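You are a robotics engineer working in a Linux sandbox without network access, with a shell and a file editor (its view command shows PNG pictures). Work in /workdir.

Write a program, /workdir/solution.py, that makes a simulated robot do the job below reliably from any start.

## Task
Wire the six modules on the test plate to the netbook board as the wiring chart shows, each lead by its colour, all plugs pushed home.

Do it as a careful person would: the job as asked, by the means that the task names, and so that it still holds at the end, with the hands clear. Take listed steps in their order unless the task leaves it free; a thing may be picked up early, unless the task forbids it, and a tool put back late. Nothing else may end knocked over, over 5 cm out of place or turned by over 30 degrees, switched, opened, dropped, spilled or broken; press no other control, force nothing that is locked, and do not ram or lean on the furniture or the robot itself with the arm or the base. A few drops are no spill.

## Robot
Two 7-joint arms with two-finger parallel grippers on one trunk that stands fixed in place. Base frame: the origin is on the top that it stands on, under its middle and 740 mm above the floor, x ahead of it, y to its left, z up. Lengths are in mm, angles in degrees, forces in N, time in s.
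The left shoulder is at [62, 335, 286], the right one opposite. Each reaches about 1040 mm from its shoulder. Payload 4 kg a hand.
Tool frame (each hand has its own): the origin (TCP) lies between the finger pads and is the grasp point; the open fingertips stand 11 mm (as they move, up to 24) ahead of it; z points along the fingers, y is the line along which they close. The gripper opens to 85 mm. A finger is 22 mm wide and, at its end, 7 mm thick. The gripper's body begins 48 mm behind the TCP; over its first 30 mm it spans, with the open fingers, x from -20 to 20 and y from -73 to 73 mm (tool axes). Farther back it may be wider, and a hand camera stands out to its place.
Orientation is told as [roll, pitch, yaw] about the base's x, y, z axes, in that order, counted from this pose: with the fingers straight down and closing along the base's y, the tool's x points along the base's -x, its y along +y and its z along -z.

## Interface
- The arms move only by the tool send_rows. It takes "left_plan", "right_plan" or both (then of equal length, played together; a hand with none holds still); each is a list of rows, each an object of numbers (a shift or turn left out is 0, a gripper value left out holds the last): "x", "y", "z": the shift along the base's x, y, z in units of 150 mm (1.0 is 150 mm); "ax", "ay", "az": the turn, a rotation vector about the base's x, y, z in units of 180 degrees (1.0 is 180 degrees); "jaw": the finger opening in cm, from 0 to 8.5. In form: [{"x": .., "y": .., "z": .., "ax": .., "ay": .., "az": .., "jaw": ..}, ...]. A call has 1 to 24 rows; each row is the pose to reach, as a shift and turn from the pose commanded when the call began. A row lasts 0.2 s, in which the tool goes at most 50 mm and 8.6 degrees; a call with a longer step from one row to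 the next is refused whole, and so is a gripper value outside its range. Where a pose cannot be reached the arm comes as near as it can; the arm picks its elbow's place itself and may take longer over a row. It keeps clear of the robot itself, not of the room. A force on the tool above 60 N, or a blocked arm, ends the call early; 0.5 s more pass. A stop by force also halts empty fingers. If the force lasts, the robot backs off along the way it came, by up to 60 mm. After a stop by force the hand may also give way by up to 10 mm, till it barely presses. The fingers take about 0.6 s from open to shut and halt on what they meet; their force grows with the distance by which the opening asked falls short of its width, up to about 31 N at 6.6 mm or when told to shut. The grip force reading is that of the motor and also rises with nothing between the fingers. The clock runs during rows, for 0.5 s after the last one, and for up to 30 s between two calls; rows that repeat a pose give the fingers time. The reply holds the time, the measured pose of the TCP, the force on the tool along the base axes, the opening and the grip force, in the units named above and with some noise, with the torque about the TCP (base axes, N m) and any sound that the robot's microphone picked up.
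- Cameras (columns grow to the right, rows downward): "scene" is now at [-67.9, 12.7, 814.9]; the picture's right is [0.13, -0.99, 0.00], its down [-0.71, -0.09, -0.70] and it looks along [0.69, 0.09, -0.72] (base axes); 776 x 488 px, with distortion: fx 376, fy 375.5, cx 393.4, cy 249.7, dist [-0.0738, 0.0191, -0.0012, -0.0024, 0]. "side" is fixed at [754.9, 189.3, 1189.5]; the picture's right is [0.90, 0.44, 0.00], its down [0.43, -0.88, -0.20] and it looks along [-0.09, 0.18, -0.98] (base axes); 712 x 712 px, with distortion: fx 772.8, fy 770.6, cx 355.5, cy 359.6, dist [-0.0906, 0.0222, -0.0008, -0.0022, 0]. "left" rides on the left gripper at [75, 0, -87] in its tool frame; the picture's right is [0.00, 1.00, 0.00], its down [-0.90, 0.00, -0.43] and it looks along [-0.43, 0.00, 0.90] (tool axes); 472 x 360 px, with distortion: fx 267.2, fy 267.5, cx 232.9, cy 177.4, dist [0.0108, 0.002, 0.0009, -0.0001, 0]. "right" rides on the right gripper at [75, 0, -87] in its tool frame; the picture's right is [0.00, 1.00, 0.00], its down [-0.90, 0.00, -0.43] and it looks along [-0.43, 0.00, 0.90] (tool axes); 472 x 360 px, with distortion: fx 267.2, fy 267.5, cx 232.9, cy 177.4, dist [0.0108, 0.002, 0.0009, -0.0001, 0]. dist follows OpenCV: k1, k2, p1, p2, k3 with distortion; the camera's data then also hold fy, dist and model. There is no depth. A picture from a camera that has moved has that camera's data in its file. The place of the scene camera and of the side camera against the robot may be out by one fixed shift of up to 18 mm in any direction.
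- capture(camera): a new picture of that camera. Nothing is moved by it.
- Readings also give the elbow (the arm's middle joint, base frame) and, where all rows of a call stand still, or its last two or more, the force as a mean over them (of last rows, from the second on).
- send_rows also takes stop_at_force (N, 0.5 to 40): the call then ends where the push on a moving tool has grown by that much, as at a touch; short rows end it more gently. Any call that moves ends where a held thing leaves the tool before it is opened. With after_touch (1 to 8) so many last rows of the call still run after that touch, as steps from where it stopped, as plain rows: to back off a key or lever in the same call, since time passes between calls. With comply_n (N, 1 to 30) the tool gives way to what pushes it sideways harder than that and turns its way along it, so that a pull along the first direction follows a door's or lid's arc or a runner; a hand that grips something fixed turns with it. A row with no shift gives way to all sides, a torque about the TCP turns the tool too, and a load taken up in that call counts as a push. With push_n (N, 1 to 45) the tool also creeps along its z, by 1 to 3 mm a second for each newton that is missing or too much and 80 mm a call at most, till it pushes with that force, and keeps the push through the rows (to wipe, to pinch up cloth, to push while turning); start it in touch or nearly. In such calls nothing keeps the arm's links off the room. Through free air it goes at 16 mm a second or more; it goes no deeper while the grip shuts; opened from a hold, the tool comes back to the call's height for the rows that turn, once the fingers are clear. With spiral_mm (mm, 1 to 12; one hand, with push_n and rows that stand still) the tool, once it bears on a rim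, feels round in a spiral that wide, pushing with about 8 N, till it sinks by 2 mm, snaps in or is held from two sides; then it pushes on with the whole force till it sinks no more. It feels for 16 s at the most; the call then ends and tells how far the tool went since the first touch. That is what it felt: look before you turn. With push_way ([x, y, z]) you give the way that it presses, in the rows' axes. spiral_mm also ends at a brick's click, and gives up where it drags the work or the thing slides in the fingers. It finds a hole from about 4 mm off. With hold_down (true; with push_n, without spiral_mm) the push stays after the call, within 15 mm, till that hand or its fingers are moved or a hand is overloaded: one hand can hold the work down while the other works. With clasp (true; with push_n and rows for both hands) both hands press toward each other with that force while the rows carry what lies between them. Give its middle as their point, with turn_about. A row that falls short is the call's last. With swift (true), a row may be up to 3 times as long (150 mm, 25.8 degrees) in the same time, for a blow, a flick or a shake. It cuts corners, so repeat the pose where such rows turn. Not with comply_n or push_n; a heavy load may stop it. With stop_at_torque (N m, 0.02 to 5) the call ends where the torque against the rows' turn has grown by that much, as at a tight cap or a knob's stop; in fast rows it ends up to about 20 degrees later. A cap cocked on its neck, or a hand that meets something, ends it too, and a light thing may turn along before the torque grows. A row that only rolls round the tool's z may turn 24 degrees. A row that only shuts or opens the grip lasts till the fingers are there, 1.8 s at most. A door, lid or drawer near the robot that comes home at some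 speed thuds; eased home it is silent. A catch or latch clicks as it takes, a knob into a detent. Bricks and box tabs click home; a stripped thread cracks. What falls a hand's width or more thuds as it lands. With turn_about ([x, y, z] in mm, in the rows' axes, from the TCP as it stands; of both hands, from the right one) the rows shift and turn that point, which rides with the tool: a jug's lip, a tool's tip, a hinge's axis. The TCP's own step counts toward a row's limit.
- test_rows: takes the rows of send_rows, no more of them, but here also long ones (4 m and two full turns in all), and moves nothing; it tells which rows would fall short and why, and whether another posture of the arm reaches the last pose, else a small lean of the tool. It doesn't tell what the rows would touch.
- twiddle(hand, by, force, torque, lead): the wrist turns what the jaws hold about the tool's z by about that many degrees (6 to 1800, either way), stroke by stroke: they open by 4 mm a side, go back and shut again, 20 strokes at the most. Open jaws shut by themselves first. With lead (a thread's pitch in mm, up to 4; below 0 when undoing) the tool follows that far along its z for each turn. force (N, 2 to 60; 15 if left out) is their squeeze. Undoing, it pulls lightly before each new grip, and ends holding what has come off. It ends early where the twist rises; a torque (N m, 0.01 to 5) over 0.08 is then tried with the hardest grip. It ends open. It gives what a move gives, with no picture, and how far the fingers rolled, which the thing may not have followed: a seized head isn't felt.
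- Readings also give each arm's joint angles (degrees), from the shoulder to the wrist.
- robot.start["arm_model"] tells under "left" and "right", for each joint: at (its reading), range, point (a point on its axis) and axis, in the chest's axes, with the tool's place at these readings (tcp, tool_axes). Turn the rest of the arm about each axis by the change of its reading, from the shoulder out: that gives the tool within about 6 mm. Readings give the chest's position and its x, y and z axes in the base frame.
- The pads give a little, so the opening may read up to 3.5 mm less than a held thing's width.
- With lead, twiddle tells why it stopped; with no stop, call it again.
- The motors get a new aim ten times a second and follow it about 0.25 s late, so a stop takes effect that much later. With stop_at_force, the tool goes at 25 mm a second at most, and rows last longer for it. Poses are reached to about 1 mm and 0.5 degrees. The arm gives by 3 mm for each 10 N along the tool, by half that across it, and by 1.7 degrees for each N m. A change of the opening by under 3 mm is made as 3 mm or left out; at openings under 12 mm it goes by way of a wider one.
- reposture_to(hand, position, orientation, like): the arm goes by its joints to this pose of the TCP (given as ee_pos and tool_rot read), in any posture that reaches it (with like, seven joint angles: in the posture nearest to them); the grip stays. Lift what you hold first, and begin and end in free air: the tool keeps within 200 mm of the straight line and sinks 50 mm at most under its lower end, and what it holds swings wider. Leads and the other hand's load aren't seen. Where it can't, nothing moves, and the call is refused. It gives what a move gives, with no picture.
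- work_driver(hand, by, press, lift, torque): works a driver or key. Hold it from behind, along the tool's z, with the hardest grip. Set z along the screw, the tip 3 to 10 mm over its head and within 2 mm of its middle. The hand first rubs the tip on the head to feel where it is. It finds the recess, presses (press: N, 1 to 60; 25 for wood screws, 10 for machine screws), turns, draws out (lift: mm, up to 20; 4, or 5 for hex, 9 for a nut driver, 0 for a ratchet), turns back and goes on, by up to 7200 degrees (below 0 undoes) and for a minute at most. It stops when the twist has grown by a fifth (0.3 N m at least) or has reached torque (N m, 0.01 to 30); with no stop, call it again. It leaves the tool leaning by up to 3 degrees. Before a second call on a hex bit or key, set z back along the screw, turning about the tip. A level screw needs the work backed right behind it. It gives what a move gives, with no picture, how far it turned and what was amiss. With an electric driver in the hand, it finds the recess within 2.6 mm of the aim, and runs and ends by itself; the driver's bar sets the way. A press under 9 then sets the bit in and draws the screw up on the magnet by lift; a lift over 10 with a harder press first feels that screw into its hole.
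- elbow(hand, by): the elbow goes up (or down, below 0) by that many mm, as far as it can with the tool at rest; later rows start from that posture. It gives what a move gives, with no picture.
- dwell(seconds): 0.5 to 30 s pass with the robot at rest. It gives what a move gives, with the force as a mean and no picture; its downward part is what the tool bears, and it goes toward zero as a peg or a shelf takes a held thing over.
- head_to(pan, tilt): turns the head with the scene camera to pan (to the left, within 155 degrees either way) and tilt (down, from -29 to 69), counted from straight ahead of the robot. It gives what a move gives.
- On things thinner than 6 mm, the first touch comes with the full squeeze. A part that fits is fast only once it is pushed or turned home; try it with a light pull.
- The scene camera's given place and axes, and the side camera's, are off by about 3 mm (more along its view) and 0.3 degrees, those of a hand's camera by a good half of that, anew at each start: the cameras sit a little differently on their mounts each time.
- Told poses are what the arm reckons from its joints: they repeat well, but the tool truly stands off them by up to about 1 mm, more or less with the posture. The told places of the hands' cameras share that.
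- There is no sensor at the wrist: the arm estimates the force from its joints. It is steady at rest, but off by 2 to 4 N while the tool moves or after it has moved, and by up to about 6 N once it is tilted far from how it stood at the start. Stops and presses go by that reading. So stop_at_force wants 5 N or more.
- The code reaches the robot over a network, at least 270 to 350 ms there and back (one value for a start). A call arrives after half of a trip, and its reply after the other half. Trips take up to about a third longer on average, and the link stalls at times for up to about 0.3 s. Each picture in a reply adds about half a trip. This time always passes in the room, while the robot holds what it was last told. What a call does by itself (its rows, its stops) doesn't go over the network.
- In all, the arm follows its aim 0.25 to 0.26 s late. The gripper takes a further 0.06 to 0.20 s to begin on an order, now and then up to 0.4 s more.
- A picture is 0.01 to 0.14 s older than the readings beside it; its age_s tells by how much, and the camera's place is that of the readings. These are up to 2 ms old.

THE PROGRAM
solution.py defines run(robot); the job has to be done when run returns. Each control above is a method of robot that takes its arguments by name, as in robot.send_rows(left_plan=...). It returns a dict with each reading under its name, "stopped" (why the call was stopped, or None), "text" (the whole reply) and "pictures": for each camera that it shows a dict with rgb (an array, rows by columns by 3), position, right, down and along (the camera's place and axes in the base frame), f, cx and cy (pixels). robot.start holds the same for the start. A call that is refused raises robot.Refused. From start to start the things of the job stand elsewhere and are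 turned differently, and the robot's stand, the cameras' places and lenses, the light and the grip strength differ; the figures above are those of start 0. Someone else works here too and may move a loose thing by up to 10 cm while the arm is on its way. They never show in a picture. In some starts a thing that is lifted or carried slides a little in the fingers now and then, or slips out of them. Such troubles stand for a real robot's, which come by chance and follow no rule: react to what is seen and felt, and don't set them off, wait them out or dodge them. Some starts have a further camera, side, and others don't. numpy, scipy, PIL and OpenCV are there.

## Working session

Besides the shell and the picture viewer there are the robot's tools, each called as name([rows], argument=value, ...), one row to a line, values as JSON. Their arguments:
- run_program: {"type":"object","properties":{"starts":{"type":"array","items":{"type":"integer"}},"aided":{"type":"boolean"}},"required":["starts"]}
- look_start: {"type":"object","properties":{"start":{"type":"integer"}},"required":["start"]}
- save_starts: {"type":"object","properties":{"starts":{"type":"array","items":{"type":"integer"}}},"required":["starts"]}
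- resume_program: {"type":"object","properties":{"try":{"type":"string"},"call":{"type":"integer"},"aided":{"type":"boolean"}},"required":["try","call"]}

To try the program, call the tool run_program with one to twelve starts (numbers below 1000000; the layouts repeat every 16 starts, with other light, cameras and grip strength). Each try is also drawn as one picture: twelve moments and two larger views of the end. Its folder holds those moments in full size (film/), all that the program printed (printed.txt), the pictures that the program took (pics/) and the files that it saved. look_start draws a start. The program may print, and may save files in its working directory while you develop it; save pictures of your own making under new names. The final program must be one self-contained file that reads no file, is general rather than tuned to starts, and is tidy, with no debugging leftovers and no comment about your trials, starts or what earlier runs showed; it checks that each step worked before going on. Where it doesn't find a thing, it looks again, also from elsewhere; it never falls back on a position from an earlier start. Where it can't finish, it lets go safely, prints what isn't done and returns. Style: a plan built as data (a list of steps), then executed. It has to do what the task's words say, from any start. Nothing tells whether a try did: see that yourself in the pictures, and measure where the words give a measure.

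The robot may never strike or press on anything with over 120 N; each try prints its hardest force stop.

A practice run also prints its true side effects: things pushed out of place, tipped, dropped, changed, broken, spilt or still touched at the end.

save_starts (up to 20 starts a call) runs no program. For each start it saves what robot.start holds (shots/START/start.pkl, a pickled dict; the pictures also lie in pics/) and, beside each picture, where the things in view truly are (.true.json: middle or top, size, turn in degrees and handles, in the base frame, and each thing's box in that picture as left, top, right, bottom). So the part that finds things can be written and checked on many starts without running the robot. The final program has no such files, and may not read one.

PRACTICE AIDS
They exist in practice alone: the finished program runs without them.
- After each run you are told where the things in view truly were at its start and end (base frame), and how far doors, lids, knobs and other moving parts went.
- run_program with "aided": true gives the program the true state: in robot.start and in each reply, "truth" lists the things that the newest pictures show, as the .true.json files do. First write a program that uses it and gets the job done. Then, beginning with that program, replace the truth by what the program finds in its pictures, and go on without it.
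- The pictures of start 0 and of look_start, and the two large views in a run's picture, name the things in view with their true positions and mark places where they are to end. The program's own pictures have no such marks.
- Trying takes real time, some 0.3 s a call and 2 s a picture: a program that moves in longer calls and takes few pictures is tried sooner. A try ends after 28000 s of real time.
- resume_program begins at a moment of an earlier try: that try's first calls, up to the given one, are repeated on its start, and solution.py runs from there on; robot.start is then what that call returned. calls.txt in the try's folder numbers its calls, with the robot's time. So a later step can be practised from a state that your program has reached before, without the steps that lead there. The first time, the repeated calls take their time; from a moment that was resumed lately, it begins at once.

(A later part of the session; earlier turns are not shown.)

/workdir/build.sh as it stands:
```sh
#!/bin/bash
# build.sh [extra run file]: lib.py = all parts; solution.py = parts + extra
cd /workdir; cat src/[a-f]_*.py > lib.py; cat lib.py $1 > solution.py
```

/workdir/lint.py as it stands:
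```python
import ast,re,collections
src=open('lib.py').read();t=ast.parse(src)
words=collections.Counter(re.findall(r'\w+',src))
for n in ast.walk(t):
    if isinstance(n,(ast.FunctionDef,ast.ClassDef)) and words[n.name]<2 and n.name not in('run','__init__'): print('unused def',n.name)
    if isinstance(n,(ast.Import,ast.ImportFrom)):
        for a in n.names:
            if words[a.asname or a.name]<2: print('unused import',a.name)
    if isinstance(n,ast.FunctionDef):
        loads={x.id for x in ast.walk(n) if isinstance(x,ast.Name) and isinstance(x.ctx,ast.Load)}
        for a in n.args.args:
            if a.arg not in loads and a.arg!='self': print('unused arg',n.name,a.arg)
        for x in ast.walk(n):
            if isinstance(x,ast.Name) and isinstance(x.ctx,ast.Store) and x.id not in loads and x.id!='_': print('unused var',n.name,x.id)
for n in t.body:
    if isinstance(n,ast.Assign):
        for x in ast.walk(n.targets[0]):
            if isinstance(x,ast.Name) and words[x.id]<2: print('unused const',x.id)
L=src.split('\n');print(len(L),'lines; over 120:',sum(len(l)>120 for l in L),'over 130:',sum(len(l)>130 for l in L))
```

```bash
cd /workdir; sed -n '1,415p;508,600p' src/c_arm.py
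```

```text
# ---------------------------------------------------------------- the arm

class Pose(namedtuple("Pose", "place heading lean")):
    """A pose of the tool. Its camera is on the side opposite the heading; lean tips the fingers to the heading."""

    @property
    def axes(self):
        return turn("z", self.heading) @ turn("y", -self.lean) @ TOOL_DOWN

    @classmethod
    def putting(cls, point, place, heading, lean):
        """The pose that has a point of the tool at a place."""
        return cls(place - cls(None, heading, lean).axes @ point, heading, lean)

    @classmethod
    def viewing(cls, target, distance, heading, lean, rise=0):
        """The pose whose camera sees the target so many degrees above the picture's middle."""
        return cls.putting(CAMERA_PLACE + distance * turn("y", rise) @ CAMERA_AXIS, target, heading, lean)

    def at(self, point):
        return self.place + point @ self.axes.T

    def shifted(self, shift):
        return self._replace(place=self.place + shift)


def divided(a, b, count):
    """The poses after one on the way to another, in at least so many steps."""
    count = max(int(np.ceil(count)), 1)
    return [Pose(*(x + (y - x) * share for x, y in zip(a, b))) for share in np.arange(1, count + 1) / count]


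def between(poses, step, turn_step):
    """The poses along a path after its first, no farther apart than the steps."""
    for a, b in zip(poses, poses[1:]):
        swing = np.hypot(b.heading - a.heading, b.lean - a.lean)
        yield from divided(a, b, max(norm(b.place - a.place) / step, swing / turn_step))


# margin: by how many mm a pose is in reach; poise: how far the wrist is off its dead point and the elbow off straying.
Posture = namedtuple("Posture", "wrist elbow margin poise angles")
SWING_BEST = 21                         # the elbow's swing from the top toward the front, away from the wall
SWING_PLAY, SWING_MOST = 26, 42         # how far off that it is brought back, and where it counts as straying
SWING_FLOOR = 120                       # with the tool below this height the elbow is left alone
BEND_LEAST = 13                         # with a straighter wrist, the arm's motion cannot be foreseen
JOINT_STEP = 8                          # nor can it where a joint turns farther than this in one row
JOINT_RESERVE = (0, 0, 0, 0, 20, 0, 6)  # the wrist's rolling joints are the hardest to foresee


class Chain:
    """The arm's joints, in the base frame and in radians."""

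    def __init__(self, start):
        model, chest = start["arm_model"]["left"], np.array(start["chest position"])
        self.zero, self.range = np.radians(model["at"]), np.radians(model["range"])
        self.points, self.tcp = model["point"] + chest, model["tcp"] + chest
        self.axes = model["axis"] / norm(np.array(model["axis"]))[:, None]
        self.tool = Rotation.from_matrix(np.transpose(model["tool_axes"])).as_matrix()

    def forward(self, angles):
        """The tool's place and axes, and each joint's place and axis."""
        swings = Rotation.from_rotvec(self.axes * (angles - self.zero)[:, None]).as_matrix()
        total, shift, points, axes = np.eye(3), np.zeros(3), [], []
        for point, axis, swing in zip(self.points, self.axes, swings):
            points.append(total @ point + shift)
            axes.append(total @ axis)
            total = total @ swing
            shift = points[-1] - total @ point
        return total @ self.tcp + shift, total @ self.tool, np.array(points), np.array(axes)

    def step(self, angles, place, axes, elbow=None):
        """The angles at a pose near by, reached as the robot does it: by the least motion of the joints."""
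        for _ in range(3 if elbow is None else 40):
            tcp, tool, points, hinges = self.forward(angles)
            error = np.append((place - tcp) / 300, Rotation.from_matrix(axes @ tool.T).as_rotvec())
            slopes = np.hstack([np.cross(hinges, tcp - points) / 300, hinges])
            if elbow is not None:
                error = np.append(error, (elbow - points[3]) / 1500)
                slopes = np.hstack([slopes, np.cross(hinges, points[3] - points) * (np.arange(7) < 3)[:, None] / 1500])
            change = np.linalg.solve(slopes @ slopes.T + 1e-3 * np.eye(7), slopes @ error)
            angles = np.clip(angles + change / max(1, abs(change).max() / 0.3), *self.range.T)
        return angles

    def spare(self, angles):
        """By how many degrees the joints stay off their ends, and the upper arm off the vertical, where it flips."""
        return min(*np.degrees(abs(angles[:, None] - self.range).min(1)) - JOINT_RESERVE, np.degrees(angles[1]))

    def swing(self, angles):
        """How far the elbow is swung from the top, in degrees about the line from shoulder to wrist."""
        shoulder, elbow, wrist = self.forward(angles)[2][1::2]
        out = (wrist - shoulder) / norm(wrist - shoulder)
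        up = UP - out * out[2]
        return np.degrees(np.arctan2(np.cross(up, elbow - shoulder) @ out, up @ (elbow - shoulder)))

    def elbow(self, angles, swing):
        """Where the elbow is with another swing."""
        shoulder, elbow, wrist = self.forward(angles)[2][1::2]
        about = (wrist - shoulder) / norm(wrist - shoulder) * (swing - self.swing(angles))
        return shoulder + Rotation.from_rotvec(about, degrees=True).apply(elbow - shoulder)

    def swung(self, angles, swing):
        """The angles that give the same pose with another swing of the elbow."""
        return self.step(angles, *self.forward(angles)[:2], elbow=self.elbow(angles, swing))


def bend_of(angles):
    return abs(np.degrees(angles[5]))


def alike(angles, others):
    """Whether the wrist is bent and rolled much the same way at two sets of joint angles."""
    return angles[5] * others[5] > 0 and abs(angles[4] - others[4]) < np.radians(70)


class Arm:
    """The left arm, commanded and read in the plate's frame."""

    def __init__(self, robot, room):
        self.robot, self.room, self.mount, self.jaw = robot, room, np.zeros(6), 85
        self.chain = Chain(robot.start)
        shoulder, elbow, wrist = self.chain.points[1::2]
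        self.links = norm(elbow - shoulder), norm(wrist - elbow), norm(self.chain.tcp - wrist)
        self.reply = robot.start
        self.snapped, self.popped = False, False        # whether a plug was heard going in, or coming out
        self.aim = self.told()
        self.use_frame(Frame())

    def told(self):
        angles = Rotation.from_euler("xyz", self.reply["left_tool_rot"], degrees=True)
        return np.array(self.reply["left_ee_pos"], float), angles.as_matrix() @ TOOL_DOWN

    def use_frame(self, frame):
        self.frame = frame
        self.shoulder = frame.inside(self.chain.points[1], np.eye(3))[0]
        self.pose = self.as_pose(*self.aim)

    def as_pose(self, place, axes):
        place, axes = self.frame.inside(place, axes)
        heading = bearing(axes[:, 1]) - 90
        lean = np.degrees(np.arctan2(axes[:, 2] @ way(heading), -axes[2, 2]))
        return self.unwound(Pose(place, heading, lean))

    def unwound(self, pose):
        """The pose with its heading counted as the last joint has to turn."""
        return pose._replace(heading=pose.heading + 360 * round(self.usual(pose)[-1] / 360))

    def usual(self, pose):
        """The wrist and the elbow in the usual posture, with the wrist's bend and the last joint's angle."""
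        upper, fore, hand = self.links
        axes = pose.axes
        wrist = pose.place - hand * axes[:, 2]
        span = norm(wrist - self.shoulder)
        out = (wrist - self.shoulder) / span
        along = min((upper ** 2 - fore ** 2 + span ** 2) / (2 * span), upper)
        front = np.array([out[1], -out[0], 0]) / norm(out[:2])
        aside = np.sin(np.radians(SWING_BEST)) * front + np.cos(np.radians(SWING_BEST)) * np.cross(front, out)
        elbow = self.shoulder + along * out + np.sqrt(upper ** 2 - along ** 2) * aside
        forearm = (wrist - elbow) @ axes
        bend = np.degrees(np.arctan2(norm(forearm[:2]), forearm[2]))
        roll = 180 - pose.heading + bearing(pose.place - self.shoulder)
        return wrist, elbow, bend, roll + wrap(-bearing(forearm) - roll) * min(bend / 30, 1)

    def posture(self, pose):
        wrist, elbow, bend, roll = self.usual(pose)
        span = norm(wrist - self.shoulder)
        margin = min(sum(self.links[:2]) - 12 - span, span - 262, 4 * (113 - bend), 4 * (163 - abs(roll)))
        return Posture(wrist, elbow, margin, 4 * (bend - BEND_LEAST), None)

    def posture_with(self, pose, angles):
        elbow, wrist = self.frame.inside(self.chain.forward(angles)[2][3::2], np.eye(3))[0]
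        poise = min(np.degrees(angles[5]) - BEND_LEAST, SWING_MOST - abs(self.chain.swing(angles) - SWING_BEST))
        return Posture(wrist, elbow, self.posture(pose).margin + 20, 4 * poise, angles)

    def follow(self, last, angles, pose):
        """The joint angles after a short move; near the wrist's dead point it is followed in smaller steps."""
        for step in between([last, pose], 8, 2.5) if bend_of(angles) < 2 * BEND_LEAST else [pose]:
            angles = self.chain.step(angles, *self.in_base(step))
        return angles

    def paced(self, path):
        """A path with more poses where a joint has to turn fast."""
        last, angles = self.pose, self.angles
        for pose in path:
            ahead = self.follow(last, angles, pose)
            yield from divided(last, pose, min(np.degrees(abs(ahead - angles)).max() / JOINT_STEP, 10))
            last, angles = pose, ahead

    def foresee(self, last, angles, path):
        """The postures along a path from a pose; None stands where the elbow is to be brought back first."""
        for pose in path:
            ahead = self.follow(last, angles, pose)
            play = SWING_PLAY if pose.place[2] > SWING_FLOOR and np.degrees(ahead[1]) > 15 else SWING_PLAY / 2
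            if last.place[2] > SWING_FLOOR and abs(self.chain.swing(ahead) - SWING_BEST) > play:
                tidied = self.chain.swung(angles, SWING_BEST)
                if alike(angles, tidied) and min(bend_of(angles), bend_of(tidied)) > BEND_LEAST / 2:
                    ahead = self.follow(last, tidied, pose)
                    yield last, None
            angles, last = ahead, pose
            yield pose, self.posture_with(pose, angles)

    def reposture(self, angles):
        place, axes = self.aim
        turned = Rotation.from_matrix(axes @ TOOL_DOWN).as_euler("xyz", degrees=True)
        self.reply = self.robot.reposture_to(hand="left", position=place.tolist(), orientation=turned.tolist(),
                                             like=np.degrees(angles).tolist())
        if self.reply["stopped"]:
            self.halt(self.reply["stopped"])

    def tidy(self):
        """Swings the elbow back to its best place as far as the robot will, in steps that hardly move the tool."""
        swing = self.chain.swing(self.angles)
        with suppress(self.robot.Refused):
            for goal in np.linspace(swing, SWING_BEST, 1 + round(abs(swing - SWING_BEST) / 12))[1:]:
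                self.reposture(self.chain.swung(self.angles, goal))

    def unwind(self, always=False):
        """Takes the usual posture, if the wrist has flipped out of it."""
        usual = np.radians([0, 35, 20, 70, -10, 80, 150 - self.pose.heading])
        usual = self.chain.step(usual, *self.aim, elbow=self.chain.elbow(self.angles, SWING_BEST))
        if always or np.degrees(abs(usual - self.angles)).max() > 45:
            self.reposture(usual)

    def stretch(self, path):
        """How many poses of a path the arm can take at once: till the elbow strays or the dead point is passed."""
        passing = False
        for count, (_, posture) in enumerate(self.foresee(self.pose, self.angles, path)):
            if posture is None or passing and bend_of(posture.angles) > 2 * BEND_LEAST:
                return max(count, 1)
            passing = passing or bend_of(posture.angles) < BEND_LEAST
        return len(path)

    def steer(self, poses, speed=200, jaw=None):
        """Moves through the poses stretch by stretch; if one leaves the arm unable to go on, it is taken back."""
        path, back = list(between([self.pose, *poses], speed / 5.01, min(speed / 23, 7.9))), []
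        while path:
            postures = [posture for _, posture in self.foresee(self.pose, self.angles, path)]
            if any((posture.angles == self.chain.range.T).any() for posture in postures if posture):
                self.go(*back, speed=speed)
                raise Jam("a joint would come to its end")
            if postures[0] is None:
                self.tidy()
            count = self.stretch(path)
            back = [self.pose, *path[:count - 1]][::-1]
            self.go(*path[:count], speed=speed, jaw=jaw)
            del path[:count]

    @property
    def actual(self):
        return self.as_pose(*self.told())

    @property
    def angles(self):
        return np.radians(self.reply["left_joint angles"])

    @property
    def force(self):
        return np.array(self.reply["left_wrist_force"]) @ self.frame.axes

    @property
    def gap(self):
        return self.reply["left_finger_gap"]

    def in_base(self, pose):
        moved = self.frame.moved(pose.place, pose.axes)
        return moved.origin, moved.axes

    def swing_to(self, axes):
        return Rotation.from_matrix(axes @ self.aim[1].T).as_rotvec(degrees=True)

    def rows(self, poses):
        rows = []
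        for count, (place, axes) in enumerate(map(self.in_base, poses), 1):
            swing = self.swing_to(axes)
            values = [*(place - self.aim[0]) / 150, *swing / max(1, norm(swing) / count / 8.3) / 180, self.jaw / 10]
            rows.append(dict(zip(("x", "y", "z", "ax", "ay", "az", "jaw"), map(float, values))))
        return rows

    def room_along(self, path):
        """The arm's margins to the chart and the walls, where it stands and along a path."""
        angles, gaps = self.angles, []
        for pose in [self.pose, *path]:
            angles = self.chain.step(angles, *self.in_base(pose))
            gaps.append(self.room.room_for(pose, self.jaw, self.posture_with(pose, angles), self.shoulder))
        return gaps

    def guard(self, path):
        gaps = self.room_along(path) if self.room.chart is not None else [0]
        if min(gaps) < min(gaps[0] - 2, -2):
            raise Trouble("the arm would meet the chart or a wall")

    def go(self, *poses, speed=200, jaw=None, rest=1, slack=10):
        """Moves through the poses at so many mm a second, and waits so many rows at the last."""
        self.jaw = self.jaw if jaw is None else jaw
        roll = norm(self.swing_to(self.in_base(self.pose)[1]))      # a stop may have left some; it is taken out first
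        path = [self.pose] * int((roll + 6) / 7)
        path += self.paced(between([self.pose, *(poses or [self.pose])], speed / 5, min(speed / 22, 8)))
        self.guard(path)
        path += path[-1:] * rest
        for part in np.array_split(np.arange(len(path)), -(-len(path) // 24)):
            gap, self.reply = self.gap, self.robot.send_rows(left_plan=self.rows([path[index] for index in part]))
            text, stopped = self.reply["text"], self.reply["stopped"]
            heard = "".join(line for line in text.splitlines() if line.startswith("heard"))
            self.snapped, self.popped = self.snapped or "snap" in heard, self.popped or "pop" in heard
            self.pose = path[part[-1]]
            self.aim = self.in_base(self.pose)
            if "leant on" in text:
                self.halt("the arm leant on something")
            if "pop" in heard and self.jaw:
                self.halt("the hand caught a lead and pulled a plug out")
            if "left the tool" in (stopped or "") and self.gap > gap - 1.5:     # the fingers still hold what they held
                self.stand()
                onward = min(part, key=lambda index: norm(path[index].place - self.pose.place))
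                return self.go(*path[onward:], speed=speed, slack=slack)
            place, axes = self.told()
            if stopped or "out of reach" in text or norm(place - self.aim[0]) > slack or norm(self.swing_to(axes)) > 5:
                self.halt(stopped or "the arm fell short")

    def stand(self):
        """Takes the pose where the hand has stopped as the one commanded."""
        self.aim, self.pose = self.told(), self.actual

    def halt(self, why):
        self.stand()
        raise Trouble(why)

    def settle(self, pose, point):
        """Goes to a pose close by and trims it, by a little at most, till a point of the tool is in its place."""
        self.go(pose, speed=60, rest=2)
        for _ in range(3):
            error = pose.at(point) - self.placed(point)
            if norm(error) < 0.35:
                break
            self.go(self.pose.shifted(np.clip(error, -0.8, 0.8)), speed=60, rest=2)

    def placed(self, point):
        """Where a point of the tool is, by the readings."""
        place, axes = self.frame.inside(*self.told())
        return place + axes @ point

    def look(self):
        return View(self.robot.capture(camera="left")["pictures"]["left"], self.frame, self.mount)


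def finger_end(jaw):
    """How far the fingertips stand ahead of the TCP; they swing back as they open."""
    return np.sqrt(57 ** 2 - (jaw / 2 - 6) ** 2) - 33


@lru_cache
def hand_boxes(jaw):
    """The hand as rounded boxes in the tool's frame, mirrored in y: x, y and z ranges and a radius."""
    side, end = jaw / 2, finger_end(jaw)
    return np.array([
        (-11, 11, side, side + 7, end - 38, end, 0),                    # pad
        (-7, 7, side + 7, side + 14, end - 38, end - 4, 0),             # finger
        (-10, 10, side + 4, side + 26, -40, end - 42, 4),               # finger joint
        (-14, 14, 0, 56 + side / 4, -88, -50, 6),                       # knuckles
        (-12, 12, 0, 14, -150, -118, 26),                               # gripper body
        (0, 0, 0, 0, -320, -190, 48),                                   # wrist
        (30, 62, 0, 35, -172, -138, 12),                                # wrist housing
        (35, 68, 0, 4, -122, -108, 3),                                  # camera stalk
        (75, 87, 0, 1, -106, -94, 13),                                  # camera
    ], float)


@lru_cache
def hand_corners(jaw):
    return np.array([(*corner, box[6]) for box in hand_boxes(jaw) for side in (1, -1)
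                     for corner in product(box[0:2], [side * box[3]], box[4:6])])


def clearance(pose, jaw, balls):
    """The least distance between the hand and some balls (rows of x, y, z and radius)."""
    local = (balls[:, :3] - pose.place) @ pose.axes
    near = (abs(local[:, :2]) < 150).all(1) & (local[:, 2] < 80)
    if not near.any():
        return 50.0
    local, boxes = local[near], hand_boxes(jaw)[:, None]
    local[:, 1] = abs(local[:, 1])
    beyond = np.maximum(boxes[..., 0:6:2] - local, local - boxes[..., 1:6:2])
    distance = norm(np.maximum(beyond, 0)) + np.minimum(beyond.max(-1), 0) - boxes[..., 6] - balls[near, 3]
    return min(distance.min(), 50.0)


# ---------------------------------------------------------------- the room

def balls_at(points, radius):
    points = np.reshape(points, (-1, 3))
    return np.column_stack([points, np.full(len(points), radius)])


def level_gap(balls, points):
    """How near some points come to the balls' middles, seen from above."""
    return norm(balls[:, None, :2] - np.reshape(points, (-1, 3))[:, :2]).min(initial=np.inf)


def seated_plug(name):
    return np.array([(*mouth(name) + UP * height, radius) for height, radius in ((8, 8), (17, 8), (26, 4), (33, 3))])


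def sag(a, b):
    """The rough course of a cable between two seated plugs: it bends over above each and sags between them."""
    share = np.linspace(0, 1, 15)[:, None]
    return (mouth(a) * (1 - share) + mouth(b) * share) * [1, 1, 0] + UP * (72 + 16 * np.cos(2 * np.pi * share))


def trailing(socket, place):
    """The rough course of a cable from a seated plug to one that lies on the bench."""
    share = np.linspace(0.03, 0.6, 14)[:, None]
    height = np.interp(share, (0, 0.05, 0.13, 0.23, 0.4, 0.6), (65, 82, 85, 68, 36, 14))
    return (mouth(socket) * (1 - share) + place * share) * [1, 1, 0] + UP * height




POISED, SURE, RISKY = range(3)     # a way keeps off the wrist's dead point, passes it on a sure side, or anyhow


class Router:
    """Finds ways for the hand that keep in reach, clear of the room, and among the allowed poses."""

    def __init__(self, arm, room, jaw, allowed=lambda pose: True):
        self.arm, self.room, self.jaw, self.allowed = arm, room, jaw, allowed
        self.hard, self.cables = room.hard(), room.cables()
        self.chance = np.random.default_rng(int(arm.reply["clock"]))

    def margins(self, pose, posture):
        """A pose's margins: in reach, to chart and walls, bench, hard things, cables, the joints' ends, in poise."""
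        corners = hand_corners(self.jaw)
        return np.array([posture.margin, self.room.room_for(pose, self.jaw, posture, self.arm.shoulder),
                         (pose.at(corners[:, :3])[:, 2] - corners[:, 3]).min(),
                         clearance(pose, self.jaw, self.hard), clearance(pose, self.jaw, self.cables),
                         np.inf if posture.angles is None else self.arm.chain.spare(posture.angles), posture.poise])

    def ways(self, vias, target, then, manner):
        """Paths to a target that pass near some poses, and from which the arm can go on through some more.

        They come no nearer to anything than is usual, or than their ends are."""
        def fine(pose, posture, spare=0):
            return self.allowed(pose) and (self.margins(pose, posture) >= least + spare).all()

        def stand_ins(via):
            for spread in np.linspace(0, 1, 16):
                noises = self.chance.normal(size=(15, 5)) * spread * [110, 110, 50, 50, 30]
                poses = (Pose(via.place + noise[:3], via.heading + noise[3], via.lean + noise[4]) for noise in noises)
                yield from islice((pose for pose in poses if fine(pose, arm.posture(pose), 6)), 1)

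        def goes_on(angles):
            steps = arm.foresee(target, angles, between([target, *then], 25, 7))
            return all((self.margins(step, posture)[[1, 5, 6]] > [0, 0, least[6]]).all()
                       for step, posture in steps if posture)

        def arrival(last, angles, path):
            """The joint angles at the end of a leg, if it is fine."""
            straightest = np.inf
            for step, posture in arm.foresee(last, angles, path):
                if posture:
                    if not fine(step, posture):
                        return None
                    straightest = min(straightest, bend_of(posture.angles))
            for nudge in (5, -5) if manner != RISKY and straightest < BEND_LEAST else ():
                *_, (_, nudged) = arm.foresee(last, arm.chain.swung(angles, arm.chain.swing(angles) + nudge), path)
                if not alike(nudged.angles, posture.angles):
                    return None
            return posture.angles

        def onward(last, angles, stage):
            if stage == len(stages):
                yield from [[]] * goes_on(angles)
                return
            for index, pose in enumerate(stages[stage]):
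                path = list(between([last, pose], 25, 7))
                if all(self.allowed(step) and arm.posture(step).margin >= least[0] - 20 for step in path):
                    ahead = arrival(last, angles, path)
                    if ahead is not None and (state := (stage, index, round(ahead[4] / np.pi))) not in tried:
                        tried.add(state)
                        yield from ([pose, *rest] for rest in onward(pose, ahead, stage + 1))

        arm, tried = self.arm, set()
        ends = np.min([self.margins(arm.pose, arm.posture_with(arm.pose, arm.angles)),
                       *(self.margins(pose, arm.posture(pose)) for pose in (arm.pose, target))], 0)
        usual = [0, 12, 20, 8, 8, 2, 0 if manner == POISED else -np.inf]
        least = np.minimum(ends - [1, 4, 0.5, 1, 15, 0.3, 12], usual)
        stages = [list(stand_ins(via)) for via in vias] + [[target] * int(arm.posture(target).margin > 0)]
        return onward(arm.pose, arm.angles, 0)
```

```bash
cd /workdir; ./build.sh /dev/null; python3 lint.py; python3 -m py_compile solution.py && echo compiled; grep -n "print(\|open(\|pickle\|truth" solution.py; cp solution.py clean_049.py
```

```text
1868 lines; over 120: 0 over 130: 0
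compiled
1837:            print(f"Trying to {step.words}: {trouble}")
1857:            print(f"Not done: could not {step.words}; nothing is wired.")
1867:            print(f"Not done: the {colour} lead is not in {socket}.")
```

run_program(starts=[608,609,610,611,612,613,614,615,616,617,618,619])

```text
start 608: the program ran to its end; ended at 1323 s after 573 calls; force stops 0; side effects: none; picture: runs/049_start608/film.png
truly, at the start (base frame, mm): white lead middle [824.0, 570.0, 2.0]; white plug middle [904.0, 465.0, 5.0], turned 37.0 degrees; white plug middle [744.0, 674.0, 5.0], turned 37.0 degrees; green lead middle [368.0, 275.0, 2.0]; green plug middle [442.0, 163.0, 6.0], turned 33.0 degrees; green plug middle [295.0, 387.0, 6.0], turned 32.0 degrees; blue lead middle [754.0, 578.0, 2.0]; blue plug middle [854.0, 494.0, 5.0], turned 50.0 degrees; blue plug middle [653.0, 662.0, 5.0], turned 50.0 degrees; yellow lead middle [464.0, 286.0, 2.0]; yellow plug middle [539.0, 178.0, 6.0], turned 35.0 degrees; yellow plug middle [389.0, 394.0, 6.0], turned 35.0 degrees; orange lead middle [423.0, 181.0, 3.0]; orange plug middle [480.0, 63.0, 5.0], turned 28.0 degrees; orange plug middle [380.0, 305.0, 5.0], turned 14.0 degrees; red lead middle [790.0, 663.0, 2.0]
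truly, at the end (base frame, mm): white lead middle [577.0, 405.0, 70.0]; white plug middle [503.0, 374.0, 38.0], turned 44.0 degrees; white plug middle [647.0, 417.0, 38.0], turned 46.0 degrees; green lead middle [600.0, 313.0, 60.0]; green plug middle [643.0, 330.0, 36.0], turned 15.0 degrees; green plug middle [554.0, 323.0, 36.0], turned 15.0 degrees; blue lead middle [593.0, 306.0, 63.0]; blue plug middle [602.0, 371.0, 38.0], turned 46.0 degrees; blue plug middle [605.0, 272.0, 38.0], turned 45.0 degrees; yellow lead middle [595.0, 446.0, 63.0]; yellow plug middle [644.0, 515.0, 37.0], turned -91.0 degrees; yellow plug middle [561.0, 413.0, 37.0], turned -75.0 degrees; orange lead middle [712.0, 413.0, 58.0]; orange plug middle [688.0, 376.0, 38.0], turned -135.0 degrees; orange plug middle [695.0, 464.0, 38.0], turned 45.0 degrees; red lead middle [676.0, 441.0, 77.0]

start 609: the program ran to its end; ended at 1206 s after 534 calls; force stops 0; side effects: none; picture: runs/049_start609/film.png
truly, at the start (base frame, mm): white lead middle [830.0, 602.0, 2.0]; white plug middle [899.0, 490.0, 5.0], turned 32.0 degrees; white plug middle [760.0, 714.0, 5.0], turned 32.0 degrees; green lead middle [368.0, 246.0, 2.0]; green plug middle [470.0, 159.0, 6.0], turned 50.0 degrees; green plug middle [265.0, 332.0, 6.0], turned 50.0 degrees; blue lead middle [774.0, 559.0, 2.0]; blue plug middle [868.0, 467.0, 5.0], turned 46.0 degrees; blue plug middle [680.0, 650.0, 5.0], turned 46.0 degrees; yellow lead middle [489.0, 249.0, 2.0]; yellow plug middle [578.0, 152.0, 6.0], turned 43.0 degrees; yellow plug middle [399.0, 346.0, 6.0], turned 43.0 degrees; orange lead middle [406.0, 256.0, 2.0]; orange plug middle [505.0, 169.0, 5.0], turned 49.0 degrees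; orange plug middle [306.0, 342.0, 5.0], turned 49.0 degrees; red lead middle [730.0, 660.0, 2.0]
truly, at the end (base frame, mm): white lead middle [560.0, 382.0, 61.0]; white plug middle [647.0, 416.0, 38.0], turned -136.0 degrees; white plug middle [503.0, 374.0, 39.0], turned -135.0 degrees; green lead middle [604.0, 340.0, 65.0]; green plug middle [643.0, 330.0, 36.0], turned 15.0 degrees; green plug middle [554.0, 323.0, 36.0], turned 1.0 degrees; blue lead middle [596.0, 305.0, 61.0]; blue plug middle [602.0, 371.0, 38.0], turned 46.0 degrees; blue plug middle [605.0, 272.0, 38.0], turned 45.0 degrees; yellow lead middle [595.0, 449.0, 70.0]; yellow plug middle [644.0, 515.0, 39.0], turned -91.0 degrees; yellow plug middle [561.0, 412.0, 37.0], turned -75.0 degrees; orange lead middle [717.0, 417.0, 67.0]; orange plug middle [688.0, 375.0, 38.0], turned -135.0 degrees; orange plug middle [695.0, 464.0, 38.0], turned 45.0 degrees; red lead middle [676.0, 442.0, 77.0]

start 610: the program ran to its end; ended at 1441 s after 672 calls; force stops 0; side effects: none; picture: runs/049_start610/film.png
truly, at the start (base frame, mm): white lead middle [817.0, 571.0, 2.0]; white plug middle [917.0, 486.0, 5.0], turned 50.0 degrees; white plug middle [716.0, 656.0, 5.0], turned 50.0 degrees; green lead middle [330.0, 245.0, 2.0]; green plug middle [423.0, 148.0, 6.0], turned 44.0 degrees; green plug middle [237.0, 341.0, 6.0], turned 43.0 degrees; blue lead middle [732.0, 568.0, 2.0]; blue plug middle [843.0, 497.0, 5.0], turned 58.0 degrees; blue plug middle [621.0, 638.0, 5.0], turned 58.0 degrees; yellow lead middle [395.0, 295.0, 2.0]; yellow plug middle [505.0, 222.0, 6.0], turned 57.0 degrees; yellow plug middle [284.0, 367.0, 6.0], turned 57.0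 degrees; orange lead middle [406.0, 225.0, 2.0]; orange plug middle [514.0, 151.0, 5.0], turned 57.0 degrees; orange plug middle [303.0, 307.0, 5.0], turned 48.0 degrees; red lead middle [840.0, 633.0, 2.0]
truly, at the end (base frame, mm): white lead middle [583.0, 394.0, 72.0]; white plug middle [504.0, 374.0, 38.0], turned 45.0 degrees; white plug middle [647.0, 417.0, 38.0], turned 45.0 degrees; green lead middle [603.0, 339.0, 64.0]; green plug middle [643.0, 330.0, 35.0], turned 15.0 degrees; green plug middle [554.0, 323.0, 35.0], turned 1.0 degrees; blue lead middle [595.0, 302.0, 57.0]; blue plug middle [602.0, 371.0, 38.0], turned 46.0 degrees; blue plug middle [604.0, 273.0, 38.0], turned 45.0 degrees; yellow lead middle [594.0, 445.0, 63.0]; yellow plug middle [561.0, 412.0, 37.0], turned 105.0 degrees; yellow plug middle [644.0, 515.0, 38.0], turned 74.0 degrees; orange lead middle [696.0, 403.0, 56.0]; orange plug middle [688.0, 376.0, 38.0], turned -135.0 degrees; orange plug middle [695.0, 465.0, 38.0], turned 45.0 degrees; red lead middle [678.0, 442.0, 79.0]
Trying to wire the blue lead: the plug does not go home
Trying to wire the blue lead: the plug is not in the fingers
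Trying to wire the blue lead: the plug is not in the fingers
Trying to wire the blue lead: the free end had to be laid out anew

start 611: the program ran to its end; ended at 1226 s after 517 calls; force stops 0; side effects: none; picture: runs/049_start611/film.png
truly, at the start (base frame, mm): white lead middle [801.0, 580.0, 2.0]; white plug middle [895.0, 488.0, 5.0], turned 46.0 degrees; white plug middle [707.0, 672.0, 5.0], turned 46.0 degrees; green lead middle [383.0, 184.0, 2.0]; green plug middle [474.0, 86.0, 6.0], turned 43.0 degrees; green plug middle [292.0, 282.0, 6.0], turned 43.0 degrees; blue lead middle [710.0, 602.0, 2.0]; blue plug middle [796.0, 502.0, 5.0], turned 41.0 degrees; blue plug middle [624.0, 701.0, 5.0], turned 41.0 degrees; yellow lead middle [433.0, 273.0, 3.0]; yellow plug middle [527.0, 180.0, 6.0], turned 45.0 degrees; yellow plug middle [339.0, 365.0, 6.0], turned 45.0 degrees; orange lead middle [470.0, 225.0, 2.0]; orange plug middle [581.0, 154.0, 5.0], turned 58.0 degrees; orange plug middle [359.0, 295.0, 5.0], turned 58.0 degrees; red lead middle [849.0, 651.0, 2.0]
truly, at the end (base frame, mm): white lead middle [574.0, 387.0, 79.0]; white plug middle [647.0, 416.0, 38.0], turned -136.0 degrees; white plug middle [503.0, 374.0, 38.0], turned 45.0 degrees; green lead middle [593.0, 306.0, 67.0]; green plug middle [643.0, 330.0, 35.0], turned 14.0 degrees; green plug middle [554.0, 323.0, 35.0], turned 0.0 degrees; blue lead middle [597.0, 303.0, 61.0]; blue plug middle [605.0, 272.0, 38.0], turned -135.0 degrees; blue plug middle [602.0, 371.0, 38.0], turned -134.0 degrees; yellow lead middle [594.0, 446.0, 63.0]; yellow plug middle [561.0, 413.0, 37.0], turned 105.0 degrees; yellow plug middle [644.0, 515.0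, 38.0], turned 75.0 degrees; orange lead middle [711.0, 409.0, 57.0]; orange plug middle [688.0, 376.0, 38.0], turned -135.0 degrees; orange plug middle [695.0, 464.0, 38.0], turned 45.0 degrees; red lead middle [678.0, 442.0, 77.0]

start 612: the program ran to its end; ended at 1317 s after 561 calls; force stops 0; side effects: none; picture: runs/049_start612/film.png
truly, at the start (base frame, mm): white lead middle [829.0, 557.0, 2.0]; white plug middle [925.0, 467.0, 5.0], turned 47.0 degrees; white plug middle [733.0, 646.0, 5.0], turned 47.0 degrees; green lead middle [366.0, 258.0, 2.0]; green plug middle [455.0, 158.0, 6.0], turned 41.0 degrees; green plug middle [276.0, 358.0, 6.0], turned 42.0 degrees; blue lead middle [735.0, 569.0, 2.0]; blue plug middle [848.0, 503.0, 5.0], turned 60.0 degrees; blue plug middle [621.0, 635.0, 5.0], turned 60.0 degrees; yellow lead middle [467.0, 276.0, 2.0]; yellow plug middle [544.0, 169.0, 6.0], turned 36.0 degrees; yellow plug middle [390.0, 382.0, 6.0], turned 36.0 degrees; orange lead middle [407.0, 183.0, 3.0]; orange plug middle [485.0, 77.0, 5.0], turned 42.0 degrees; orange plug middle [339.0, 295.0, 6.0], turned 32.0 degrees; red lead middle [845.0, 639.0, 2.0]
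truly, at the end (base frame, mm): white lead middle [582.0, 393.0, 75.0]; white plug middle [503.0, 374.0, 39.0], turned 45.0 degrees; white plug middle [647.0, 417.0, 38.0], turned 45.0 degrees; green lead middle [600.0, 316.0, 54.0]; green plug middle [554.0, 323.0, 36.0], turned -44.0 degrees; green plug middle [643.0, 330.0, 35.0], turned -15.0 degrees; blue lead middle [593.0, 304.0, 56.0]; blue plug middle [602.0, 371.0, 38.0], turned 45.0 degrees; blue plug middle [605.0, 272.0, 38.0], turned 45.0 degrees; yellow lead middle [595.0, 449.0, 71.0]; yellow plug middle [644.0, 515.0, 38.0], turned -92.0 degrees; yellow plug middle [561.0, 412.0, 38.0], turned -75.0 degrees; orange lead middle [697.0, 407.0, 53.0]; orange plug middle [688.0, 376.0, 38.0], turned -135.0 degrees; orange plug middle [695.0, 464.0, 38.0], turned 45.0 degrees; red lead middle [677.0, 442.0, 78.0]

start 613: the program ran to its end; ended at 1259 s after 535 calls; force stops 0; side effects: none; picture: runs/049_start613/film.png
truly, at the start (base frame, mm): white lead middle [836.0, 573.0, 2.0]; white plug middle [929.0, 479.0, 5.0], turned 45.0 degrees; white plug middle [743.0, 666.0, 5.0], turned 45.0 degrees; green lead middle [340.0, 259.0, 2.0]; green plug middle [447.0, 178.0, 6.0], turned 53.0 degrees; green plug middle [233.0, 339.0, 6.0], turned 53.0 degrees; blue lead middle [748.0, 598.0, 2.0]; blue plug middle [826.0, 492.0, 5.0], turned 37.0 degrees; blue plug middle [669.0, 703.0, 5.0], turned 37.0 degrees; yellow lead middle [468.0, 255.0, 2.0]; yellow plug middle [562.0, 162.0, 6.0], turned 45.0 degrees; yellow plug middle [374.0, 347.0, 6.0], turned 45.0 degrees; orange lead middle [431.0, 217.0, 2.0]; orange plug middle [529.0, 129.0, 5.0], turned 48.0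 degrees; orange plug middle [333.0, 305.0, 5.0], turned 48.0 degrees; red lead middle [785.0, 656.0, 2.0]
truly, at the end (base frame, mm): white lead middle [580.0, 386.0, 89.0]; white plug middle [647.0, 417.0, 38.0], turned -136.0 degrees; white plug middle [503.0, 374.0, 39.0], turned 45.0 degrees; green lead middle [587.0, 304.0, 74.0]; green plug middle [643.0, 330.0, 35.0], turned 15.0 degrees; green plug middle [554.0, 323.0, 36.0], turned -30.0 degrees; blue lead middle [596.0, 304.0, 60.0]; blue plug middle [602.0, 371.0, 38.0], turned 46.0 degrees; blue plug middle [604.0, 272.0, 38.0], turned 45.0 degrees; yellow lead middle [601.0, 449.0, 79.0]; yellow plug middle [561.0, 412.0, 39.0], turned 104.0 degrees; yellow plug middle [644.0, 516.0, 37.0], turned 74.0 degrees; orange lead middle [713.0, 410.0, 57.0]; orange plug middle [688.0, 376.0, 38.0], turned -135.0 degrees; orange plug middle [695.0, 465.0, 38.0], turned 44.0 degrees; red lead middle [677.0, 443.0, 78.0]

start 614: the program ran to its end; ended at 1886 s after 833 calls; force stops 0; side effects: none; picture: runs/049_start614/film.png
truly, at the start (base frame, mm): white lead middle [797.0, 629.0, 2.0]; white plug middle [879.0, 526.0, 5.0], turned 39.0 degrees; white plug middle [714.0, 731.0, 5.0], turned 39.0 degrees; green lead middle [396.0, 159.0, 2.0]; green plug middle [485.0, 58.0, 6.0], turned 42.0 degrees; green plug middle [307.0, 259.0, 6.0], turned 42.0 degrees; blue lead middle [706.0, 618.0, 2.0]; blue plug middle [815.0, 544.0, 5.0], turned 56.0 degrees; blue plug middle [597.0, 691.0, 5.0], turned 56.0 degrees; yellow lead middle [495.0, 232.0, 2.0]; yellow plug middle [596.0, 148.0, 6.0], turned 50.0 degrees; yellow plug middle [394.0, 316.0, 6.0], turned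 50.0 degrees; orange lead middle [458.0, 197.0, 2.0]; orange plug middle [550.0, 103.0, 5.0], turned 45.0 degrees; orange plug middle [366.0, 290.0, 5.0], turned 44.0 degrees; red lead middle [841.0, 649.0, 2.0]
truly, at the end (base frame, mm): white lead middle [579.0, 392.0, 94.0]; white plug middle [647.0, 416.0, 38.0], turned -135.0 degrees; white plug middle [503.0, 374.0, 38.0], turned 45.0 degrees; green lead middle [604.0, 340.0, 65.0]; green plug middle [643.0, 330.0, 35.0], turned 15.0 degrees; green plug middle [554.0, 323.0, 35.0], turned 0.0 degrees; blue lead middle [597.0, 301.0, 59.0]; blue plug middle [602.0, 371.0, 38.0], turned 46.0 degrees; blue plug middle [605.0, 272.0, 38.0], turned 45.0 degrees; yellow lead middle [603.0, 447.0, 80.0]; yellow plug middle [561.0, 413.0, 39.0], turned 105.0 degrees; yellow plug middle [644.0, 516.0, 37.0], turned 75.0 degrees; orange lead middle [712.0, 411.0, 55.0]; orange plug middle [695.0, 465.0, 38.0], turned -136.0 degrees; orange plug middle [688.0, 375.0, 38.0], turned 45.0 degrees; red lead middle [678.0, 440.0, 75.0]
Trying to wire the orange lead: the plug does not go home
Trying to wire the orange lead: the plug is not where it was seen
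Trying to wire the orange lead: the plug is not where it was seen
Trying to wire the orange lead: the hand has no room
Trying to wire the orange lead: the hand has no room
Trying to wire the orange lead: the free end had to be laid out anew
Trying to wire the orange lead: the free end had to be laid out anew

start 615: the program ran to its end; ended at 1221 s after 532 calls; force stops 0; side effects: none; picture: runs/049_start615/film.png
truly, at the start (base frame, mm): white lead middle [853.0, 573.0, 2.0]; white plug middle [968.0, 509.0, 5.0], turned 61.0 degrees; white plug middle [738.0, 637.0, 5.0], turned 61.0 degrees; green lead middle [348.0, 227.0, 2.0]; green plug middle [427.0, 118.0, 6.0], turned 36.0 degrees; green plug middle [269.0, 335.0, 6.0], turned 36.0 degrees; blue lead middle [758.0, 577.0, 2.0]; blue plug middle [839.0, 473.0, 5.0], turned 38.0 degrees; blue plug middle [677.0, 680.0, 5.0], turned 38.0 degrees; yellow lead middle [497.0, 234.0, 2.0]; yellow plug middle [586.0, 137.0, 6.0], turned 43.0 degrees; yellow plug middle [408.0, 331.0, 6.0], turned 43.0 degrees; orange lead middle [423.0, 257.0, 2.0]; orange plug middle [509.0, 157.0, 5.0], turned 41.0 degrees; orange plug middle [337.0, 356.0, 5.0], turned 41.0 degrees; red lead middle [813.0, 672.0, 2.0]
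truly, at the end (base frame, mm): white lead middle [582.0, 375.0, 80.0]; white plug middle [647.0, 417.0, 38.0], turned -136.0 degrees; white plug middle [503.0, 374.0, 38.0], turned 45.0 degrees; green lead middle [586.0, 303.0, 76.0]; green plug middle [643.0, 330.0, 35.0], turned 16.0 degrees; green plug middle [554.0, 323.0, 35.0], turned -29.0 degrees; blue lead middle [595.0, 303.0, 58.0]; blue plug middle [602.0, 371.0, 38.0], turned 45.0 degrees; blue plug middle [605.0, 272.0, 38.0], turned 45.0 degrees; yellow lead middle [605.0, 446.0, 79.0]; yellow plug middle [644.0, 516.0, 37.0], turned -106.0 degrees; yellow plug middle [561.0, 412.0, 38.0], turned -75.0 degrees; orange lead middle [719.0, 413.0, 55.0]; orange plug middle [689.0, 375.0, 38.0], turned -135.0 degrees; orange plug middle [695.0, 464.0, 38.0], turned 45.0 degrees; red lead middle [677.0, 444.0, 76.0]

start 616: the program ran to its end; ended at 1297 s after 550 calls; force stops 0; side effects: none; picture: runs/049_start616/film.png
truly, at the start (base frame, mm): white lead middle [741.0, 607.0, 2.0]; white plug middle [853.0, 537.0, 5.0], turned 63.0 degrees; white plug middle [639.0, 689.0, 5.0], turned 50.0 degrees; green lead middle [393.0, 158.0, 2.0]; green plug middle [464.0, 44.0, 6.0], turned 32.0 degrees; green plug middle [321.0, 271.0, 6.0], turned 32.0 degrees; blue lead middle [773.0, 559.0, 3.0]; blue plug middle [882.0, 485.0, 5.0], turned 61.0 degrees; blue plug middle [674.0, 645.0, 6.0], turned 45.0 degrees; yellow lead middle [483.0, 254.0, 2.0]; yellow plug middle [569.0, 155.0, 6.0], turned 41.0 degrees; yellow plug middle [395.0, 353.0, 6.0], turned 41.0 degrees; orange lead middle [433.0, 186.0, 2.0]; orange plug middle [504.0, 76.0, 5.0], turned 33.0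 degrees; orange plug middle [360.0, 296.0, 5.0], turned 33.0 degrees; red lead middle [765.0, 663.0, 2.0]
truly, at the end (base frame, mm): white lead middle [581.0, 376.0, 83.0]; white plug middle [647.0, 417.0, 38.0], turned -136.0 degrees; white plug middle [503.0, 374.0, 38.0], turned 45.0 degrees; green lead middle [587.0, 304.0, 76.0]; green plug middle [643.0, 330.0, 37.0], turned 15.0 degrees; green plug middle [554.0, 323.0, 36.0], turned -30.0 degrees; blue lead middle [593.0, 310.0, 69.0]; blue plug middle [602.0, 371.0, 38.0], turned 45.0 degrees; blue plug middle [605.0, 272.0, 38.0], turned 45.0 degrees; yellow lead middle [608.0, 446.0, 77.0]; yellow plug middle [644.0, 515.0, 38.0], turned -90.0 degrees; yellow plug middle [561.0, 412.0, 38.0], turned -75.0 degrees; orange lead middle [696.0, 400.0, 57.0]; orange plug middle [688.0, 376.0, 38.0], turned -135.0 degrees; orange plug middle [695.0, 465.0, 38.0], turned 44.0 degrees; red lead middle [678.0, 443.0, 76.0]

start 617: the program ran to its end; ended at 1298 s after 567 calls; force stops 0; side effects: none; picture: runs/049_start617/film.png
truly, at the start (base frame, mm): white lead middle [817.0, 570.0, 2.0]; white plug middle [907.0, 475.0, 5.0], turned 44.0 degrees; white plug middle [719.0, 659.0, 5.0], turned 50.0 degrees; green lead middle [393.0, 270.0, 2.0]; green plug middle [500.0, 190.0, 6.0], turned 52.0 degrees; green plug middle [289.0, 354.0, 6.0], turned 47.0 degrees; blue lead middle [749.0, 596.0, 2.0]; blue plug middle [848.0, 511.0, 5.0], turned 54.0 degrees; blue plug middle [678.0, 703.0, 5.0], turned 20.0 degrees; yellow lead middle [499.0, 224.0, 2.0]; yellow plug middle [588.0, 127.0, 6.0], turned 42.0 degrees; yellow plug middle [410.0, 321.0, 6.0], turned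 42.0 degrees; orange lead middle [445.0, 193.0, 3.0]; orange plug middle [522.0, 87.0, 5.0], turned 36.0 degrees; orange plug middle [372.0, 303.0, 5.0], turned 31.0 degrees; red lead middle [866.0, 622.0, 2.0]
truly, at the end (base frame, mm): white lead middle [576.0, 406.0, 79.0]; white plug middle [646.0, 416.0, 39.0], turned -135.0 degrees; white plug middle [503.0, 374.0, 38.0], turned 45.0 degrees; green lead middle [589.0, 305.0, 73.0]; green plug middle [643.0, 331.0, 37.0], turned 15.0 degrees; green plug middle [554.0, 323.0, 35.0], turned -30.0 degrees; blue lead middle [597.0, 304.0, 59.0]; blue plug middle [605.0, 272.0, 38.0], turned -135.0 degrees; blue plug middle [602.0, 371.0, 38.0], turned -134.0 degrees; yellow lead middle [597.0, 445.0, 64.0]; yellow plug middle [644.0, 515.0, 37.0], turned -106.0 degrees; yellow plug middle [561.0, 412.0, 38.0], turned -75.0 degrees; orange lead middle [704.0, 405.0, 54.0]; orange plug middle [695.0, 465.0, 38.0], turned -136.0 degrees; orange plug middle [688.0, 375.0, 38.0], turned 45.0 degrees; red lead middle [676.0, 440.0, 77.0]

start 618: the program ran to its end; ended at 1401 s after 608 calls; force stops 0; side effects: none; picture: runs/049_start618/film.png
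truly, at the start (base frame, mm): white lead middle [827.0, 568.0, 2.0]; white plug middle [918.0, 473.0, 5.0], turned 44.0 degrees; white plug middle [735.0, 662.0, 5.0], turned 44.0 degrees; green lead middle [333.0, 262.0, 2.0]; green plug middle [429.0, 168.0, 6.0], turned 46.0 degrees; green plug middle [237.0, 355.0, 6.0], turned 46.0 degrees; blue lead middle [772.0, 565.0, 2.0]; blue plug middle [865.0, 472.0, 5.0], turned 45.0 degrees; blue plug middle [679.0, 657.0, 5.0], turned 45.0 degrees; yellow lead middle [467.0, 261.0, 2.0]; yellow plug middle [569.0, 177.0, 6.0], turned 51.0 degrees; yellow plug middle [365.0, 345.0, 6.0], turned 51.0 degrees; orange lead middle [443.0, 232.0, 2.0]; orange plug middle [540.0, 144.0, 5.0], turned 48.0 degrees; orange plug middle [345.0, 319.0, 5.0], turned 48.0 degrees; red lead middle [753.0, 674.0, 2.0]
truly, at the end (base frame, mm): white lead middle [583.0, 376.0, 74.0]; white plug middle [647.0, 417.0, 38.0], turned -135.0 degrees; white plug middle [503.0, 374.0, 38.0], turned 47.0 degrees; green lead middle [602.0, 320.0, 56.0]; green plug middle [554.0, 323.0, 35.0], turned -180.0 degrees; green plug middle [643.0, 330.0, 35.0], turned -165.0 degrees; blue lead middle [597.0, 305.0, 55.0]; blue plug middle [602.0, 371.0, 38.0], turned 46.0 degrees; blue plug middle [605.0, 272.0, 38.0], turned 45.0 degrees; yellow lead middle [595.0, 446.0, 64.0]; yellow plug middle [561.0, 412.0, 38.0], turned 104.0 degrees; yellow plug middle [644.0, 515.0, 37.0], turned 74.0 degrees; orange lead middle [697.0, 404.0, 53.0]; orange plug middle [688.0, 376.0, 38.0], turned -135.0 degrees; orange plug middle [695.0, 464.0, 38.0], turned 45.0 degrees; red lead middle [677.0, 442.0, 77.0]
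Trying to wire the green lead: the hand has no room

start 619: the program ran to its end; ended at 1484 s after 661 calls; force stops 0; side effects: none; picture: runs/049_start619/film.png
truly, at the start (base frame, mm): white lead middle [821.0, 557.0, 2.0]; white plug middle [913.0, 463.0, 5.0], turned 45.0 degrees; white plug middle [729.0, 651.0, 5.0], turned 45.0 degrees; green lead middle [388.0, 273.0, 2.0]; green plug middle [463.0, 162.0, 6.0], turned 34.0 degrees; green plug middle [312.0, 384.0, 6.0], turned 34.0 degrees; blue lead middle [766.0, 550.0, 2.0]; blue plug middle [859.0, 457.0, 5.0], turned 45.0 degrees; blue plug middle [673.0, 642.0, 5.0], turned 45.0 degrees; yellow lead middle [454.0, 289.0, 2.0]; yellow plug middle [546.0, 195.0, 6.0], turned 45.0 degrees; yellow plug middle [361.0, 382.0, 6.0], turned 44.0 degrees; orange lead middle [460.0, 209.0, 2.0]; orange plug middle [543.0, 106.0, 5.0], turned 39.0 degrees; orange plug middle [377.0, 310.0, 5.0], turned 39.0 degrees; red lead middle [827.0, 600.0, 2.0]
truly, at the end (base frame, mm): white lead middle [560.0, 382.0, 57.0]; white plug middle [647.0, 416.0, 38.0], turned -136.0 degrees; white plug middle [503.0, 374.0, 38.0], turned -135.0 degrees; green lead middle [606.0, 333.0, 65.0]; green plug middle [643.0, 330.0, 35.0], turned 15.0 degrees; green plug middle [554.0, 323.0, 35.0], turned 1.0 degrees; blue lead middle [605.0, 307.0, 60.0]; blue plug middle [602.0, 371.0, 39.0], turned 46.0 degrees; blue plug middle [605.0, 272.0, 38.0], turned 45.0 degrees; yellow lead middle [596.0, 451.0, 69.0]; yellow plug middle [561.0, 413.0, 38.0], turned 105.0 degrees; yellow plug middle [644.0, 516.0, 37.0], turned 75.0 degrees; orange lead middle [707.0, 412.0, 58.0]; orange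 plug middle [695.0, 465.0, 38.0], turned -135.0 degrees; orange plug middle [688.0, 375.0, 38.0], turned 45.0 degrees; red lead middle [675.0, 438.0, 67.0]
Trying to wire the orange lead: the plug does not go home
Trying to wire the orange lead: the plug does not go home
```

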